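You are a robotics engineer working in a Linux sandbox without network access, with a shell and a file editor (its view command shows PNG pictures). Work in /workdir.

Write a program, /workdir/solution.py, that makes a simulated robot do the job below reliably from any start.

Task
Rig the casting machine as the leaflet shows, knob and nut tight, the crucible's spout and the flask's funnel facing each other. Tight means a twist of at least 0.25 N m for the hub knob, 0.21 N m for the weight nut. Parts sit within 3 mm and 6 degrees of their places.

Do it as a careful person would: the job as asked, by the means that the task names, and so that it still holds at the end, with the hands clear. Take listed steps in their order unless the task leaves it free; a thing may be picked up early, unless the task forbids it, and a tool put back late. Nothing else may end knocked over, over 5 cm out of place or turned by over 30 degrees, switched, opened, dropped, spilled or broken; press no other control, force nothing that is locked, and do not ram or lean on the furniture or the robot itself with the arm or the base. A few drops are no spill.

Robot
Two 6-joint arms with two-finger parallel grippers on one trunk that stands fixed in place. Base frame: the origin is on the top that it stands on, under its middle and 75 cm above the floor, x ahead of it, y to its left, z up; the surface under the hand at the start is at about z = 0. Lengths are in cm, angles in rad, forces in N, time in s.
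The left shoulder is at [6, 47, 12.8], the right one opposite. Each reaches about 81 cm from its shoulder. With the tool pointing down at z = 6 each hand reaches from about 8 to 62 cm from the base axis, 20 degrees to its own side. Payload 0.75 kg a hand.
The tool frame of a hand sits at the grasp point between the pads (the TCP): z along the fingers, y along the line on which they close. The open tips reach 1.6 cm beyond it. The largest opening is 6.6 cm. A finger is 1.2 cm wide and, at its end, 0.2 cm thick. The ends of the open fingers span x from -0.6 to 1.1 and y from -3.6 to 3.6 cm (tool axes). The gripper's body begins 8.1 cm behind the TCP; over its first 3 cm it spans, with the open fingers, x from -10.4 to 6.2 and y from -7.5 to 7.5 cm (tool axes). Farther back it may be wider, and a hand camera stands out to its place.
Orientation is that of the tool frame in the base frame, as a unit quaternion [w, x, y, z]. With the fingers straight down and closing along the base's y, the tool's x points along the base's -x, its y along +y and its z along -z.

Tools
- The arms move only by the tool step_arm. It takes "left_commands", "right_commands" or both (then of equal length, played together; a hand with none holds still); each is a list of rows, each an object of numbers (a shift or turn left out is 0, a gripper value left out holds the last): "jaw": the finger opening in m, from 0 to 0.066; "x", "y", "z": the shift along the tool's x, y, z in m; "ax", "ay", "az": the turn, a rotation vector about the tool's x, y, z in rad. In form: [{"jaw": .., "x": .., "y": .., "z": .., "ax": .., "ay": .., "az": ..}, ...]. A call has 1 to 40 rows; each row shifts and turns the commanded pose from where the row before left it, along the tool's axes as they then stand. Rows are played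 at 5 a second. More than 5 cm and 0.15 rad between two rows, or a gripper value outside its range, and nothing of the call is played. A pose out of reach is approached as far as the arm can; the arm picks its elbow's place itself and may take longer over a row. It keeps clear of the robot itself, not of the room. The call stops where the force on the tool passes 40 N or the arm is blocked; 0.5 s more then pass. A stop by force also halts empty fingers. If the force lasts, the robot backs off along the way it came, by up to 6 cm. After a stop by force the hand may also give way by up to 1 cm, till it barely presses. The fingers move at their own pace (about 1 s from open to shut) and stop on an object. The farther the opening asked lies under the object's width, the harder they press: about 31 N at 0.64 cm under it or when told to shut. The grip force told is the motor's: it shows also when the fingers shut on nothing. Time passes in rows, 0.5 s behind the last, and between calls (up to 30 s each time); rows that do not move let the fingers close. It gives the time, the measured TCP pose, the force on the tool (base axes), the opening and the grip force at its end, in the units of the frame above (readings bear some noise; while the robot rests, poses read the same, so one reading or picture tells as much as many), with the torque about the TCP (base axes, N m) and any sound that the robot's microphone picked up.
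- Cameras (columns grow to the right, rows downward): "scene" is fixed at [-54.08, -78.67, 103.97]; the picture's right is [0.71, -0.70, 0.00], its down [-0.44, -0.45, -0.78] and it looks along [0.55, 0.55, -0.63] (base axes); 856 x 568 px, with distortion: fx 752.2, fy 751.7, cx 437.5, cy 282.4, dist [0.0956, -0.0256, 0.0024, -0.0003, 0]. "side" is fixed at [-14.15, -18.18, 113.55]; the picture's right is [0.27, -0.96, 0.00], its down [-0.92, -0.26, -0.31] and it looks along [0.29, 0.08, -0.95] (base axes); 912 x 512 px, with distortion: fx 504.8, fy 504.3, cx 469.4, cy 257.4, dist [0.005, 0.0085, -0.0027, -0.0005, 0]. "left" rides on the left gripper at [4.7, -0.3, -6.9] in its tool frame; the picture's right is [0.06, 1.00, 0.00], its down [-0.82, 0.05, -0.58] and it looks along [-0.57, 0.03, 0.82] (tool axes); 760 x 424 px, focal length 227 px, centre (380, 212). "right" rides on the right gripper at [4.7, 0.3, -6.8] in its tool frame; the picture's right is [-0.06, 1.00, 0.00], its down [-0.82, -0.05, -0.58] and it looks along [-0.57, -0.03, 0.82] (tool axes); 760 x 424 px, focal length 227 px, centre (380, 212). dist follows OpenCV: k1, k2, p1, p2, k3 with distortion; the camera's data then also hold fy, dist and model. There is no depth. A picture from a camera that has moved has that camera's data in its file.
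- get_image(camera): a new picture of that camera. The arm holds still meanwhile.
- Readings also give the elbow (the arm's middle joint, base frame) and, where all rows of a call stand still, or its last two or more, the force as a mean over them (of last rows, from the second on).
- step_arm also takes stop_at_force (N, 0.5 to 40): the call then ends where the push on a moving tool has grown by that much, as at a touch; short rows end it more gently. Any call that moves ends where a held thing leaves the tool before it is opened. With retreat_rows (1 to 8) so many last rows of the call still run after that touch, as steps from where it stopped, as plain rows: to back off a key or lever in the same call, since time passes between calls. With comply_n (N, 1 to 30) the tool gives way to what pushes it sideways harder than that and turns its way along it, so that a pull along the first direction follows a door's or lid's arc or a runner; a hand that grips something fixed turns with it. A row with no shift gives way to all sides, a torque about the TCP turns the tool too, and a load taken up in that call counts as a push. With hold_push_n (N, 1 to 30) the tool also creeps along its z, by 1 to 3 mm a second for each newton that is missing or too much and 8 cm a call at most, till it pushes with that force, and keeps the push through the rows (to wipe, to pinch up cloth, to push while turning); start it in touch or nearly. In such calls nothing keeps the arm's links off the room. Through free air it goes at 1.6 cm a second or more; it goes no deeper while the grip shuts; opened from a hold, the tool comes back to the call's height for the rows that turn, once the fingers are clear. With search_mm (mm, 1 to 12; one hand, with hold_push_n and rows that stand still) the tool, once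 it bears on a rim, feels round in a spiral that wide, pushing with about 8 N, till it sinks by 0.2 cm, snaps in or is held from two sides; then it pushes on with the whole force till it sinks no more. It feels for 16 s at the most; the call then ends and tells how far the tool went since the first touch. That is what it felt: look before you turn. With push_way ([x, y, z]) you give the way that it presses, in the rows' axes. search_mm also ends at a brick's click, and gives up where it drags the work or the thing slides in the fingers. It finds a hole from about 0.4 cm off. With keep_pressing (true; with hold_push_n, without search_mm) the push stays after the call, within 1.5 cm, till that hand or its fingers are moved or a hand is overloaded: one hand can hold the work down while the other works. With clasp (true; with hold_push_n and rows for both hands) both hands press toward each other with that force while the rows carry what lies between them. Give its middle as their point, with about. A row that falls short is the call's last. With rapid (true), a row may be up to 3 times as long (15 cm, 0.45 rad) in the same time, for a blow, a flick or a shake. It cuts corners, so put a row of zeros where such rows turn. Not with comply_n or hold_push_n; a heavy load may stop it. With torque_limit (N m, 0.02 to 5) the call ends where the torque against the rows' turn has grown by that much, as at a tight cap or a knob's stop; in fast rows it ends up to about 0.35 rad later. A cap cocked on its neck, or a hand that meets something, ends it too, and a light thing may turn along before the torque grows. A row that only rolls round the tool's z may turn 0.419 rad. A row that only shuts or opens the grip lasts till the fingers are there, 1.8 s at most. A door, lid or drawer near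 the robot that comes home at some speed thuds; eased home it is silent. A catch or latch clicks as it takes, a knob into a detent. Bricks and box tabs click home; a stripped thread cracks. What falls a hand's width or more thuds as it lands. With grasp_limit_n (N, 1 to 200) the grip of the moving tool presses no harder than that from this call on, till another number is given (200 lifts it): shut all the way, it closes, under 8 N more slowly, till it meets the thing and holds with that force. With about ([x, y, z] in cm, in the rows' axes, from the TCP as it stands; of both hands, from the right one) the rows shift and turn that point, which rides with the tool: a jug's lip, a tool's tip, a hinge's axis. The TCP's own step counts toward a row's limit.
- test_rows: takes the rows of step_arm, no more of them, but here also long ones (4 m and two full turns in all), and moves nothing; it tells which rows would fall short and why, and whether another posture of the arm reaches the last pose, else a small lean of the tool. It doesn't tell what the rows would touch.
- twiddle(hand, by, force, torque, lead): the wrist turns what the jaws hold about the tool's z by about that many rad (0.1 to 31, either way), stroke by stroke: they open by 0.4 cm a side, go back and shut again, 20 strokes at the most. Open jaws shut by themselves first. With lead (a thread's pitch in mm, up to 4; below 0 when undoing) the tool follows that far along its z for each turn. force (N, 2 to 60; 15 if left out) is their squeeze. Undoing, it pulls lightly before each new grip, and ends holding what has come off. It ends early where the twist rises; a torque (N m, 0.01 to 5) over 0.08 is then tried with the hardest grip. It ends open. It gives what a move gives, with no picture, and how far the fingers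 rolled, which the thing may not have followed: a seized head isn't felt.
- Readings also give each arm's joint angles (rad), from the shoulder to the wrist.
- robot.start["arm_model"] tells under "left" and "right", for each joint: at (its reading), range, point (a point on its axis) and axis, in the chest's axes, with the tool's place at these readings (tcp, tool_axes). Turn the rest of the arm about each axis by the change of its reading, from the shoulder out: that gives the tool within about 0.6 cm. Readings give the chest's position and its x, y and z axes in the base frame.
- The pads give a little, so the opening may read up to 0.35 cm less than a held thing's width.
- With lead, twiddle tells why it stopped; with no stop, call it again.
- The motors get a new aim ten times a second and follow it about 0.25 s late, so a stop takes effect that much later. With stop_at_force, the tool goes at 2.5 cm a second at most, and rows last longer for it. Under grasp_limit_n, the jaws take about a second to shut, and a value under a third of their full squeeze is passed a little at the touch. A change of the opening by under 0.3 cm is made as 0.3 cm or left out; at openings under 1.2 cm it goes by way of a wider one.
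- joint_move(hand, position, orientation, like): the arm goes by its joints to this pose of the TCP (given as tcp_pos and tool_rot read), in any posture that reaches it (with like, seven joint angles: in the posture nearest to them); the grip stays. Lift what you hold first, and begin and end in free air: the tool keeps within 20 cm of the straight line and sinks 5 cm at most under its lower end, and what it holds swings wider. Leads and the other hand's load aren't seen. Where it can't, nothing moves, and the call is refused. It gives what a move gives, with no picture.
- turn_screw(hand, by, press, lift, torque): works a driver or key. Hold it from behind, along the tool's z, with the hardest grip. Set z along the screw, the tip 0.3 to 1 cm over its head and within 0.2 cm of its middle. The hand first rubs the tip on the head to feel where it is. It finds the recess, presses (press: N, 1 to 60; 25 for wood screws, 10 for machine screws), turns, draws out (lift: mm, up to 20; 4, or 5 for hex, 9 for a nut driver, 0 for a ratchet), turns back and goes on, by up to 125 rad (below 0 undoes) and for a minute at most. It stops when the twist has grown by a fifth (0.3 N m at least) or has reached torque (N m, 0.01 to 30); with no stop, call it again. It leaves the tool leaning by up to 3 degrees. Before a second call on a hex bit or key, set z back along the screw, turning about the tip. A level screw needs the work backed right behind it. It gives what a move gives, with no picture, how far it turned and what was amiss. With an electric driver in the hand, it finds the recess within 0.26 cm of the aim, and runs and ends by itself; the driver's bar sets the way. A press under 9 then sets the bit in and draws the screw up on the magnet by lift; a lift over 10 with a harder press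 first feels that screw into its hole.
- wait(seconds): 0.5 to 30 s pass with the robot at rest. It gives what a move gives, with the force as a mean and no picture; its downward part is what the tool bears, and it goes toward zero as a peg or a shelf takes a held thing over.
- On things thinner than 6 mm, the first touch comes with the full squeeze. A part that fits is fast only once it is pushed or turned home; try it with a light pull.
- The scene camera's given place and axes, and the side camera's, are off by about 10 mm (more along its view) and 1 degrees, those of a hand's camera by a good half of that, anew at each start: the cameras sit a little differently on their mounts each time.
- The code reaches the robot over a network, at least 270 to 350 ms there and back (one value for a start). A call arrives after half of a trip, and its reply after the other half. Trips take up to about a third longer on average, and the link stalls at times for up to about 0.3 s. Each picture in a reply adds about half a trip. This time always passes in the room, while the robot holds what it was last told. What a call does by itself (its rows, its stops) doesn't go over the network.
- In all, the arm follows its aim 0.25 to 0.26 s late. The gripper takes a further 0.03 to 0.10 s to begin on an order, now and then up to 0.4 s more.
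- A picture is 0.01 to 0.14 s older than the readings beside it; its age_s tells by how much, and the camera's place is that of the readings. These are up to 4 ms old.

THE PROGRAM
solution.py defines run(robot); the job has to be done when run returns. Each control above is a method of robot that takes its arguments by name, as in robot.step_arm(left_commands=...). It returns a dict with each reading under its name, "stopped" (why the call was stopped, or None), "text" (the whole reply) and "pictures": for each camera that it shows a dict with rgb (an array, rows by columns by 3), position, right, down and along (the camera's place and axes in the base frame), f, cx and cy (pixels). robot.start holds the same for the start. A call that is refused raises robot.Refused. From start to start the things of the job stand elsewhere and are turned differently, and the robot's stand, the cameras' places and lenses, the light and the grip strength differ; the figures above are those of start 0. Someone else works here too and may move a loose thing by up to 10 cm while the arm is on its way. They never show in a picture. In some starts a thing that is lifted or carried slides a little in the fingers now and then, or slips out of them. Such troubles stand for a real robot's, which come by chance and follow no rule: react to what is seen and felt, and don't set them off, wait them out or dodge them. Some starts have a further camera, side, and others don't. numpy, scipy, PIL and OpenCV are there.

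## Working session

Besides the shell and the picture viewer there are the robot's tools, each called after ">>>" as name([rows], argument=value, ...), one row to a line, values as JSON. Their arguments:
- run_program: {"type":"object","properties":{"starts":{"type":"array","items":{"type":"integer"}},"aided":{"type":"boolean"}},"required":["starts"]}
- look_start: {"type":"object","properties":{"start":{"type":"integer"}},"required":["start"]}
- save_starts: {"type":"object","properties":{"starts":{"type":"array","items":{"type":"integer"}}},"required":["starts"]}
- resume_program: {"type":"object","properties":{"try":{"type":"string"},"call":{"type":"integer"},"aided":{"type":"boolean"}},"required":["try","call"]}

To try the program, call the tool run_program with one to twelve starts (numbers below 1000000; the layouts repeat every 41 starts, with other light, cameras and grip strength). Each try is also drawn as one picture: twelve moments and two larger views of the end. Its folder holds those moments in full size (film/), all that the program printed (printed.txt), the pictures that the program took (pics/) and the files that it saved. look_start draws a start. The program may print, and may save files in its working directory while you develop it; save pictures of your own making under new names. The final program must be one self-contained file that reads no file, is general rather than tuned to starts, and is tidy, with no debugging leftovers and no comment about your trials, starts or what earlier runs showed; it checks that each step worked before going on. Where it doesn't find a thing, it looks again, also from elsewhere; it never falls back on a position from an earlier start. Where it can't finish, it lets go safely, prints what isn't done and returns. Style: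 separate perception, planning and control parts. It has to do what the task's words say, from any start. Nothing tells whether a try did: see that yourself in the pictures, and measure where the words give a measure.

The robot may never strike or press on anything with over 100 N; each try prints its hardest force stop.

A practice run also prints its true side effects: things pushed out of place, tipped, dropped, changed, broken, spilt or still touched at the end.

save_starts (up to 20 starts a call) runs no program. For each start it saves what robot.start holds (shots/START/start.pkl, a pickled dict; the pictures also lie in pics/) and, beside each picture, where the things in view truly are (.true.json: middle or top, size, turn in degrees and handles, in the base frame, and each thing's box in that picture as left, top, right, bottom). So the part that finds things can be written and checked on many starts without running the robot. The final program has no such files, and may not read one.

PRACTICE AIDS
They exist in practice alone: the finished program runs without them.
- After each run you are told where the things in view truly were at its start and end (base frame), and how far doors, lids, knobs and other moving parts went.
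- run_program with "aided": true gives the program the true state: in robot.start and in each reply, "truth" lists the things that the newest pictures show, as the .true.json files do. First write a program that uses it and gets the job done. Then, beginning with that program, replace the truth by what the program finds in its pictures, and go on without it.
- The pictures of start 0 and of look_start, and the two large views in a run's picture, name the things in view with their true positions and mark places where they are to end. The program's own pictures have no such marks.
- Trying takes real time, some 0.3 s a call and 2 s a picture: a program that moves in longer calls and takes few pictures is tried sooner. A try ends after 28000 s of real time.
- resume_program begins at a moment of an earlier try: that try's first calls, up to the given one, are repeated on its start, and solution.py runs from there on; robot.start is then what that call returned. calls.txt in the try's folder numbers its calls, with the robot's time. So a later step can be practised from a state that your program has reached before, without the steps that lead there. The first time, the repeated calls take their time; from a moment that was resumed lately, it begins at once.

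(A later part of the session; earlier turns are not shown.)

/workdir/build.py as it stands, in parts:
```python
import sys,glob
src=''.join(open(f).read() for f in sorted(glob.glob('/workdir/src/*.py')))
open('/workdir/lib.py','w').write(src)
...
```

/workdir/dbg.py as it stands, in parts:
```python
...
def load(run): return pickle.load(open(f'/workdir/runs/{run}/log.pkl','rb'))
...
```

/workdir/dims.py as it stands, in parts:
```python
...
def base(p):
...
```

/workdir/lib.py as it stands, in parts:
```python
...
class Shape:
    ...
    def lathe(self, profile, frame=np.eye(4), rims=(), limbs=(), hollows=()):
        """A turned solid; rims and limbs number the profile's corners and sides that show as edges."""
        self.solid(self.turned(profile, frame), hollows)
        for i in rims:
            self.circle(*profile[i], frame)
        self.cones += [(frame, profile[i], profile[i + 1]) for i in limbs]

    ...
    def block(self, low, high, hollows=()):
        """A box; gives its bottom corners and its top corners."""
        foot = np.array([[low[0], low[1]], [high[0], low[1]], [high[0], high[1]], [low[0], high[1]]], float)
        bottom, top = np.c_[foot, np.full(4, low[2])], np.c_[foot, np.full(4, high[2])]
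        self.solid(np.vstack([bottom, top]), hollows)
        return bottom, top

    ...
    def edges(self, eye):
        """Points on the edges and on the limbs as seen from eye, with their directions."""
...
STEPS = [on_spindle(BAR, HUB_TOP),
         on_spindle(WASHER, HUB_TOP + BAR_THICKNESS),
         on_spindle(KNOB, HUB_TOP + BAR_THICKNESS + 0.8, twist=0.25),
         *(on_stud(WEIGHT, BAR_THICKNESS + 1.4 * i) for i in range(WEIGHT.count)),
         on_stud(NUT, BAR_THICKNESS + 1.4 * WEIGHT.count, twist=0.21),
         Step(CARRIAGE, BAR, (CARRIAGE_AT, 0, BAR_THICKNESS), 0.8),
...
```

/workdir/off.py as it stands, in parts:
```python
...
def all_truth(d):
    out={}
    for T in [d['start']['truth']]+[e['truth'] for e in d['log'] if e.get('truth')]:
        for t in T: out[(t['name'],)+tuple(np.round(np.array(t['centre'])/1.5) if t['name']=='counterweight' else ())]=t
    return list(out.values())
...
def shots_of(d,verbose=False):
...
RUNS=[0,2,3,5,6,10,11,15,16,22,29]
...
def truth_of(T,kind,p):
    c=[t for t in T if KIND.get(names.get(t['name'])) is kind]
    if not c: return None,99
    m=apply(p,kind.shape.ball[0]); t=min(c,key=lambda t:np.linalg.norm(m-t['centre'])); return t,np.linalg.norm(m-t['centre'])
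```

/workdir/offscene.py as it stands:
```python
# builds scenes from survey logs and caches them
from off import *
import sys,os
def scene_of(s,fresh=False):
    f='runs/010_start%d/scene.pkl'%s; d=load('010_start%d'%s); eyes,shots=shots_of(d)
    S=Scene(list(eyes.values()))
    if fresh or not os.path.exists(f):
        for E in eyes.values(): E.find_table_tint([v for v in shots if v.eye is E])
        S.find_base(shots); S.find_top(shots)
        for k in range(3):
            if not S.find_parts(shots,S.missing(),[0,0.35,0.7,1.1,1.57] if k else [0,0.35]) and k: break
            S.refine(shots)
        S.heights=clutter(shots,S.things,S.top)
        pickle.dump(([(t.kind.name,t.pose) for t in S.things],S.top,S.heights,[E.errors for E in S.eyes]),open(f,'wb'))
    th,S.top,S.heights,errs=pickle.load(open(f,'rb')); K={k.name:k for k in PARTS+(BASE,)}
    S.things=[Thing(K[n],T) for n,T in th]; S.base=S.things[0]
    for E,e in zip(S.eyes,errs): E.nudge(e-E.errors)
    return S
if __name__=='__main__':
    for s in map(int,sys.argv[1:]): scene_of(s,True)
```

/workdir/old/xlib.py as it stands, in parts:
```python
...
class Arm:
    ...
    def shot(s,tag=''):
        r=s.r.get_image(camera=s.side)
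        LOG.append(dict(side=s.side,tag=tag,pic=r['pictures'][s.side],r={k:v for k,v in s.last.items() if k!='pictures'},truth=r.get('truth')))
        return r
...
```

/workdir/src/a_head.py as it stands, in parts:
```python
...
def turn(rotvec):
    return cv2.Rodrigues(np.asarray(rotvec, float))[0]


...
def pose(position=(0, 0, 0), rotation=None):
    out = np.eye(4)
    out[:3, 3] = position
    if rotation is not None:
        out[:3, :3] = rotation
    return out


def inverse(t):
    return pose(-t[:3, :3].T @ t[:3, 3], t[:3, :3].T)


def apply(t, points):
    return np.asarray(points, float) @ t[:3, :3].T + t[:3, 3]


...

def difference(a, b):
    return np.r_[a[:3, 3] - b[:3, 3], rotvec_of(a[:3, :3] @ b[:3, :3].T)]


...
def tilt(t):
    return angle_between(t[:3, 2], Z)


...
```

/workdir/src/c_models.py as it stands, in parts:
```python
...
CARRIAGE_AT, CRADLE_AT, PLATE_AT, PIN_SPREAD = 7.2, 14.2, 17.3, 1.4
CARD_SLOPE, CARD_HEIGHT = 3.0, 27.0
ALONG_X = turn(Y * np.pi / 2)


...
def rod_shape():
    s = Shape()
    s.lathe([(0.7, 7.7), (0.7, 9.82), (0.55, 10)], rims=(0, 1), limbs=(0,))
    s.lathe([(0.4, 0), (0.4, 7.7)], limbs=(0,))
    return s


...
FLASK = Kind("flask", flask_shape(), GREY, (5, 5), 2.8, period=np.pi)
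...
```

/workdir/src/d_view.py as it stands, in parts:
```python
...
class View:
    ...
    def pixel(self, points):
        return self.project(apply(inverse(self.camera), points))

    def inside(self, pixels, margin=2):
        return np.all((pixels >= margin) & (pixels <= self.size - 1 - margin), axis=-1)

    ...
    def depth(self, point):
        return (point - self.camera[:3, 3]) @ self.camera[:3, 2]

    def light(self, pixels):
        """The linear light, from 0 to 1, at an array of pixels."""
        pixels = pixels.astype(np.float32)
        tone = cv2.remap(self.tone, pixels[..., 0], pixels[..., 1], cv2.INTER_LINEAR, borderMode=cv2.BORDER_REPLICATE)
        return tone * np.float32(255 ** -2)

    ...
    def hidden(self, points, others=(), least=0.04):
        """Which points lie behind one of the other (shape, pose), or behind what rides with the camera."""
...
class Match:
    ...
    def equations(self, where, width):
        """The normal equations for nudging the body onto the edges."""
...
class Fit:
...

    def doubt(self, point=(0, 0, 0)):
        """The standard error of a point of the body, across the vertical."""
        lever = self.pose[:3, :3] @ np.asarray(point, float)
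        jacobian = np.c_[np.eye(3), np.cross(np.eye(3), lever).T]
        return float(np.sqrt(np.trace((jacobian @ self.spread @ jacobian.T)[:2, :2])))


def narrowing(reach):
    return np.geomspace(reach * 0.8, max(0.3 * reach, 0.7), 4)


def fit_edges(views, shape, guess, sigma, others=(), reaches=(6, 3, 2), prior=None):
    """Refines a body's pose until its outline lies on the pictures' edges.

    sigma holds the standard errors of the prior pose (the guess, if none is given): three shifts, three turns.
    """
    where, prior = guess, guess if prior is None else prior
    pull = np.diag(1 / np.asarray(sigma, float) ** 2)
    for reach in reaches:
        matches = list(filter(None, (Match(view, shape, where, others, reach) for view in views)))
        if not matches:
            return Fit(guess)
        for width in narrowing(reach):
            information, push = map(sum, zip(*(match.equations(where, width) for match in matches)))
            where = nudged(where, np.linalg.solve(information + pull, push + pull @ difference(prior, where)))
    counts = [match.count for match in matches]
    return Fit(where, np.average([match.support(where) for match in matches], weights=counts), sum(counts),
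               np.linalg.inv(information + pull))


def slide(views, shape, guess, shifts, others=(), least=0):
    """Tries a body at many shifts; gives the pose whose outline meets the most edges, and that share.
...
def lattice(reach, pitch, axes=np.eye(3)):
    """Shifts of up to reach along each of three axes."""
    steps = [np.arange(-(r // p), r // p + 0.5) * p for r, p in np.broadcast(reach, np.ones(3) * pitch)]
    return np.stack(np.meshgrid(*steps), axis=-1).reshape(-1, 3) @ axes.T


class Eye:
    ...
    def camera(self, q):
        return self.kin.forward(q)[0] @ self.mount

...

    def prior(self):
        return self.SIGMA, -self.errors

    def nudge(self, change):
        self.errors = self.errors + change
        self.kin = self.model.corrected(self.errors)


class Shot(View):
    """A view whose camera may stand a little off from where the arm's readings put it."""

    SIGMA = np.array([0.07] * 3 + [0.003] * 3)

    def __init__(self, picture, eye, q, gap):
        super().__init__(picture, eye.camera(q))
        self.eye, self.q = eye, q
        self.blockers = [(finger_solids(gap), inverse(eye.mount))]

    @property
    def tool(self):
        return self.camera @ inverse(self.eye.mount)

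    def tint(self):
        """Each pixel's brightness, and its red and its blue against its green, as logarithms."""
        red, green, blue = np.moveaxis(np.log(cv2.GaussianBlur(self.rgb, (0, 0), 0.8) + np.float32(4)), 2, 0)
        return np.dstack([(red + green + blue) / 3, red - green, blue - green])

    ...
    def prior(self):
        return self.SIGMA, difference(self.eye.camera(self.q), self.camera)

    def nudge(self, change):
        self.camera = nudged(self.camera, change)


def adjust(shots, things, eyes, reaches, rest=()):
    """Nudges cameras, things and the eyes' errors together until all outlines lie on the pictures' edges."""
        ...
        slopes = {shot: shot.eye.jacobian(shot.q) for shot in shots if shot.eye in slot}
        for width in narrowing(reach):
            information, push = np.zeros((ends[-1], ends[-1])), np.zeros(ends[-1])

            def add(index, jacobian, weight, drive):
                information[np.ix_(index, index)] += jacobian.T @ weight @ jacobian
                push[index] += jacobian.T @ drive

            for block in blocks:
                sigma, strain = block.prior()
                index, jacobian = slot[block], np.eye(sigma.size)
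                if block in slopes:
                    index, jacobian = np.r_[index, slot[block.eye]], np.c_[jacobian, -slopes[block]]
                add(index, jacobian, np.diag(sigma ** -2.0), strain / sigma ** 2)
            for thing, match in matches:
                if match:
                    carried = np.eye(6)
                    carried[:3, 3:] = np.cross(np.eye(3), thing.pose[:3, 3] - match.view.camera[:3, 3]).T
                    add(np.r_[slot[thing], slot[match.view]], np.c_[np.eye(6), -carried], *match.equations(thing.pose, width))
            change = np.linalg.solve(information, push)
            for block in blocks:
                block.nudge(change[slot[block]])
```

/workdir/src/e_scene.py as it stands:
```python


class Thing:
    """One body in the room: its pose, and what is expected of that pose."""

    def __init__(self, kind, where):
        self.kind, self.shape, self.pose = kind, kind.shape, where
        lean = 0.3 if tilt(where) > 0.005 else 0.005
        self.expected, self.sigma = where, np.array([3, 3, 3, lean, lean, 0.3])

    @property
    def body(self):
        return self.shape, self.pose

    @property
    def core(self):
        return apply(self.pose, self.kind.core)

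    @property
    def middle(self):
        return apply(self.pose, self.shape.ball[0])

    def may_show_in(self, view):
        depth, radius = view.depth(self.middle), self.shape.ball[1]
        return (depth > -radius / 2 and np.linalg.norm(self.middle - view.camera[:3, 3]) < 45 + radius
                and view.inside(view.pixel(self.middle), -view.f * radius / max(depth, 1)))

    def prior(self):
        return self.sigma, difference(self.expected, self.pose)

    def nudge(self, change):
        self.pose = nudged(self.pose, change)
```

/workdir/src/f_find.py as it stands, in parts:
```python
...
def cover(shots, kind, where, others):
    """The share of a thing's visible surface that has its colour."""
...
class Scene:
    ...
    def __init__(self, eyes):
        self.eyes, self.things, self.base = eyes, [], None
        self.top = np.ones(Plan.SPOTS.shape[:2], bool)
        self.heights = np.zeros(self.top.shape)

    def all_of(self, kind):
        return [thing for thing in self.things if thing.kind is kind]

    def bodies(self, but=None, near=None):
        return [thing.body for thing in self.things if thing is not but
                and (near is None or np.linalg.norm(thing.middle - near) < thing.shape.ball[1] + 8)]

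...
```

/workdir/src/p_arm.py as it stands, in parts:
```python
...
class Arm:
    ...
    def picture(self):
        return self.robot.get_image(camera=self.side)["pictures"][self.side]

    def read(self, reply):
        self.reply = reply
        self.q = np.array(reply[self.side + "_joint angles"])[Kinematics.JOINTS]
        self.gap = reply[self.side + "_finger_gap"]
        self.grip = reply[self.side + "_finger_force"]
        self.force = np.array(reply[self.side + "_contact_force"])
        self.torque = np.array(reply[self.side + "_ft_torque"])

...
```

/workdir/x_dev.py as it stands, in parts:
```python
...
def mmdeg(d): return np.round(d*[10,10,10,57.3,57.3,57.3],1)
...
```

```bash
cd /workdir
python3 - <<'E'
import re
def sub(f,a,b,n=1):
    s=open('/workdir/src/'+f).read(); assert a in s,(f,a); open('/workdir/src/'+f,'w').write(s.replace(a,b) if n==0 else s.replace(a,b,n))
sub('d_view.py','''def fit_edges(views, shape, guess, sigma, others=(), reaches=(6, 3, 2), prior=None):
    """Refines a body's pose until its outline lies on the pictures' edges.

    sigma holds the standard errors of the prior pose (the guess, if none is given): three shifts, three turns.
    """
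    where, prior = guess, guess if prior is None else prior
    pull = np.diag(1 / np.asarray(sigma, float) ** 2)
''','''def fit_edges(views, shape, guess, sigma, others=(), reaches=(6, 3, 2), prior=None, about=None):
    """Refines a body's pose until its outline lies on the pictures' edges.

    sigma holds the standard errors of the prior pose (the guess, if none is given): three shifts
    of the point about (its origin, if none is given) and three turns.
    """
    where, prior = guess, guess if prior is None else prior
    lever = carried(np.zeros(3) if about is None else about - prior[:3, 3])
    pull = lever.T @ np.diag(1 / np.asarray(sigma, float) ** 2) @ lever
''')
sub('a_head.py','def difference(a, b):','''def carried(lever):
    """The matrix that turns a body's nudge into the nudge of a point at the lever's end."""
    return np.block([[np.eye(3), np.cross(np.eye(3), lever).T], [np.zeros((3, 3)), np.eye(3)]])


def difference(a, b):''')
sub('d_view.py','''                    carried = np.eye(6)
                    carried[:3, 3:] = np.cross(np.eye(3), thing.pose[:3, 3] - match.view.camera[:3, 3]).T
                    add(np.r_[slot[thing], slot[match.view]], np.c_[np.eye(6), -carried], *match.equations(thing.pose, width))
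''','''                    jacobian = np.c_[np.eye(6), -carried(thing.pose[:3, 3] - match.view.camera[:3, 3])]
                    add(np.r_[slot[thing], slot[match.view]], jacobian, *match.equations(thing.pose, width))
''')
sub('d_view.py','''            for block in blocks:
                block.nudge(change[slot[block]])
''','''            for block in blocks:
                block.nudge(change[slot[block]])
    return [(thing, match) for thing, match in matches if match]
''')
s=open('/workdir/src/d_view.py').read(); a=s.index('\n    def doubt('); b=s.index('\n\ndef narrowing'); s=s[:a]+s[b:]; open('/workdir/src/d_view.py','w').write(s)
sub('d_view.py','''    SIGMA = np.array([0.07] * 3 + [0.003] * 3)

''','')
sub('d_view.py','''        self.eye, self.q = eye, q
''','''        self.eye, self.q, self.sigma = eye, q, np.array([0.07] * 3 + [0.003] * 3)
''')
sub('d_view.py','return self.SIGMA, difference(self.eye.camera(self.q), self.camera)','return self.sigma, difference(self.eye.camera(self.q), self.camera)')
sub('d_view.py','''    def tint(self):''','''    def from_tool(self):
        """This shot with the tool's frame for the outer one."""
        view = copy.copy(self)
        view.camera = self.eye.mount
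        return view

    def tint(self):''')
sub('e_scene.py','''    def prior(self):''','''    def expect(self, *sigma):
        self.expected, self.sigma = self.pose, np.array(sigma, float)

    def prior(self):''')
sub('c_models.py','s.lathe([(0.4, 0), (0.4, 7.7)], limbs=(0,))','s.lathe([(0.4, 0.1), (0.4, 7.7)], rims=(0,), limbs=(0,))\n    s.lathe([(0.3, 0), (0.4, 0.1)])')
sub('f_find.py','''        self.eyes, self.things, self.base = eyes, [], None
''','''        self.eyes, self.things, self.base, self.mounted = eyes, [], None, {}
''')
sub('f_find.py','''    def bodies(self''','''    def loose(self, kind=None):
        return [thing for thing in self.things[1:] if kind in (None, thing.kind) and thing not in self.mounted.values()]

    def bodies(self''')
open('/workdir/src/g_track.py','w').write('''

def fit_loose(scene, thing, shot, reach):
    """Fits a thing that is known to within reach, and notes its pose if it is still there."""
    others, lean = scene.bodies(but=thing, near=thing.middle), 0.1 if tilt(thing.pose) > 0.02 else 0.01
    guess = slide([shot], thing.shape, thing.pose, lattice((reach, reach, reach / 2), reach / 8), others)[0]
    fit = fit_edges([shot], thing.shape, guess, [reach / 2, reach / 2, reach / 4, lean, lean, 0.1], others, (5, 3, 2),
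                    prior=thing.pose, about=thing.core)
    fit.cover = cover([shot], thing.kind, fit.pose, others)
    D("  loose", thing.kind.name, "sup %.2f cov %.2f n %d" % (fit.support, fit.cover, fit.count), mmdeg(difference(fit.pose, thing.pose)))
    if fit.support < 0.45 or fit.cover < 0.4 or fit.count < 30:
        return False
    thing.pose = fit.pose
    return True


def fit_held(shot, shape, hold, known):
    """A held body's pose in the tool's frame; it may have slid or swung between the pads since it was at hold.

    known tells whether hold was itself found in a picture.
    """
    view, pinch = shot.from_tool(), np.array([PAD, 0, 1.0])
    free = [0.3, 0.05, 0.3, 0.02, 0.2, 0.03]
    steady = fit_edges([view], shape, hold, [0.03] * 3 + [0.01] * 3 if known else [0.15, 0.08, 0.1, 0.02, 0.05, 0.03],
                       reaches=(3, 2) if known else (7, 4, 2), about=pinch)
    swings = [pose(pinch, turn(angle * Y)) @ pose(-pinch) @ hold for angle in np.arange(-0.6, 0.61, 0.1)]
    trials = [slide([view], shape, guess, lattice((1.2, 0.1, 1.2), 0.08), least=40) for guess in swings]
    moved = max((fit_edges([view], shape, guess, free, reaches=(4, 3, 2), about=pinch)
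                 for guess, _ in sorted(trials, key=lambda trial: -trial[1])[:3]), key=lambda fit: fit.support)
    D("  held sup %.2f n %d" % (steady.support, steady.count), mmdeg(difference(steady.pose, hold)), "moved %.2f" % moved.support, mmdeg(difference(moved.pose, hold)))
    return moved if moved.support > steady.support + 0.05 else steady


def fit_machine(scene, shot, shaky=False):
    """Moves the machine to where this shot shows it; gives the share of its outline that was found.

    shaky tells that the casting arm may have moved on the hub.
    """
    machine, bar = [scene.base, *scene.mounted.values()], scene.mounted.get(STEPS[0])
    frame, believed = machine[:2], shot.camera
    rest = [thing for thing in scene.things if thing not in frame and thing.may_show_in(shot)]
    scene.base.expect(*[1e-3] * 3, *[1e-4] * 3)
    if bar:
        bar.expect(*([0.05, 0.05, 0.1, 0.02, 0.02, 0.03] if shaky else [0.01] * 3 + [0.002] * 3))
    shot.sigma = np.array([0.2] * 3 + [0.005] * 3)
    matches = adjust([shot], frame, [], (9, 5, 3, 2), rest)
    support = sum(match.support(thing.pose) * match.count for thing, match in matches) / max(sum(m.count for _, m in matches), 60)
    change, shot.camera = believed @ inverse(shot.camera), believed
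    D("  machine %.2f" % support, [(m.count, round(m.support(t.pose), 2)) for t, m in matches], mmdeg(difference(change @ machine[0].pose, machine[0].pose)), mmdeg(difference(bar.pose, bar.expected)) if bar else "")
    if support > 0.4:
        for thing in machine:
            thing.pose = change @ thing.pose
    return support > 0.4


def fit_mounted(scene, thing, shot, place):
    """Fits a part that was let go at or over its place; tells whether it shows there."""
    others = scene.bodies(but=thing, near=thing.middle)
    guesses = [place, thing.pose, slide([shot], thing.shape, place, lattice((0.4, 0.4, 2), 0.08) + [0, 0, 1.5], others)[0]]
    fits = [fit_edges([shot], thing.shape, guess, [0.15, 0.15, 0.15, 0.05, 0.05, 0.05], others, (5, 3, 2)) for guess in guesses]
    D("  mounted", [("%.2f" % f.support, mmdeg(difference(f.pose, place))) for f in fits])
    fit = max(fits, key=lambda found: found.support + 0.04 * (found is fits[0]))
    thing.pose = fit.pose
    return fit.support > 0.4
''')
sub('c_models.py','CARD_SLOPE, CARD_HEIGHT = 3.0, 27.0\n','CARD_SLOPE, CARD_HEIGHT = 3.0, 27.0\nPAD = 0.38\n')
E
./py - <<'E'
# flask end statistics on the survey sets
from offscene import *
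def end_marks(shots,thing,others):
    out=[]
    for way in(-1,1):
        c=apply(thing.pose,[way*2.745,0,0]); n=thing.pose[:3,0]*way
        for sh in shots:
            to=sh.camera[:3,3]-c; d=np.linalg.norm(to); cs=to@n/d
            g=lattice((0,1.9,1.9),0.15); r=np.hypot(g[:,1],g[:,2]); g=g[r<1.9]; r=r[r<1.9]
            P=apply(thing.pose,g+[way*2.745,0,0]); px=sh.pixel(P)
            if cs<0.25 or d>45 or sh.depth(c)<2 or not sh.inside(px).all() or sh.hidden(P,others).mean()>0.05: continue
            l=np.log(sh.light(px[None])[0].mean(1)+0.005)
            A=np.c_[np.ones(len(g)),g[:,1:]]; res=l-A@np.linalg.lstsq(A,l,rcond=None)[0]
            out.append((way,round(cs,2),int(d),round(float(res.std()),3),round(float(l.std()),3),round(float(l.mean()),1)))
    return out
for s in RUNS:
    S=scene_of(s); d=load('010_start%d'%s); eyes,shots=shots_of(d)
    for sh in shots: sh.eye=S.eyes[list(eyes.values()).index(sh.eye)]; sh.camera=sh.eye.camera(sh.q)
    th=S.all_of(FLASK)[0]; t,_=truth_of(all_truth(d),FLASK,th.pose); sg=np.sign(Rz(t['yaw'])[:,0]@th.pose[:3,0])
    print(s,[('F' if w*sg<0 else 'b',)+tuple(float(x) for x in r) for w,*r in end_marks(shots,th,S.bodies(but=th))])
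E
```

```text
0 [('b', 0.49, 33.0, 0.055, 0.198, -2.1), ('F', 0.69, 38.0, 0.293, 0.302, -1.6), ('F', 0.64, 38.0, 0.307, 0.321, -1.4)]
2 [('F', 0.28, 32.0, 0.177, 0.199, -2.0)]
3 []
5 [('F', 0.34, 44.0, 0.231, 0.238, -1.2), ('F', 0.44, 32.0, 0.233, 0.238, -1.3), ('F', 0.49, 30.0, 0.333, 0.356, -1.4), ('F', 0.4, 35.0, 0.266, 0.277, -1.6)]
6 []
10 [('F', 0.43, 33.0, 0.243, 0.256, -2.3), ('F', 0.38, 32.0, 0.243, 0.25, -2.3), ('b', 0.3, 30.0, 0.03, 0.167, -1.6), ('b', 0.55, 38.0, 0.035, 0.199, -2.2)]
11 [('b', 0.57, 35.0, 0.056, 0.229, -2.2), ('b', 0.48, 30.0, 0.048, 0.19, -2.4), ('b', 0.73, 44.0, 0.05, 0.235, -2.4), ('b', 0.38, 30.0, 0.058, 0.23, -2.6), ('F', 0.31, 29.0, 0.187, 0.196, -1.2), ('F', 0.66, 41.0, 0.311, 0.315, -1.5)]
15 []
16 [('F', 0.58, 31.0, 0.409, 0.42, -2.0), ('F', 0.39, 29.0, 0.235, 0.239, -2.1), ('F', 0.52, 38.0, 0.37, 0.385, -2.2)]
22 [('b', 0.73, 43.0, 0.096, 0.252, -1.8), ('b', 0.81, 43.0, 0.082, 0.216, -1.8), ('F', 0.44, 39.0, 0.196, 0.263, -1.9)]
29 [('b', 0.55, 34.0, 0.051, 0.199, -1.4), ('b', 0.65, 34.0, 0.065, 0.228, -1.3), ('b', 0.47, 30.0, 0.056, 0.232, -1.3), ('b', 0.63, 42.0, 0.054, 0.218, -1.4)]
```

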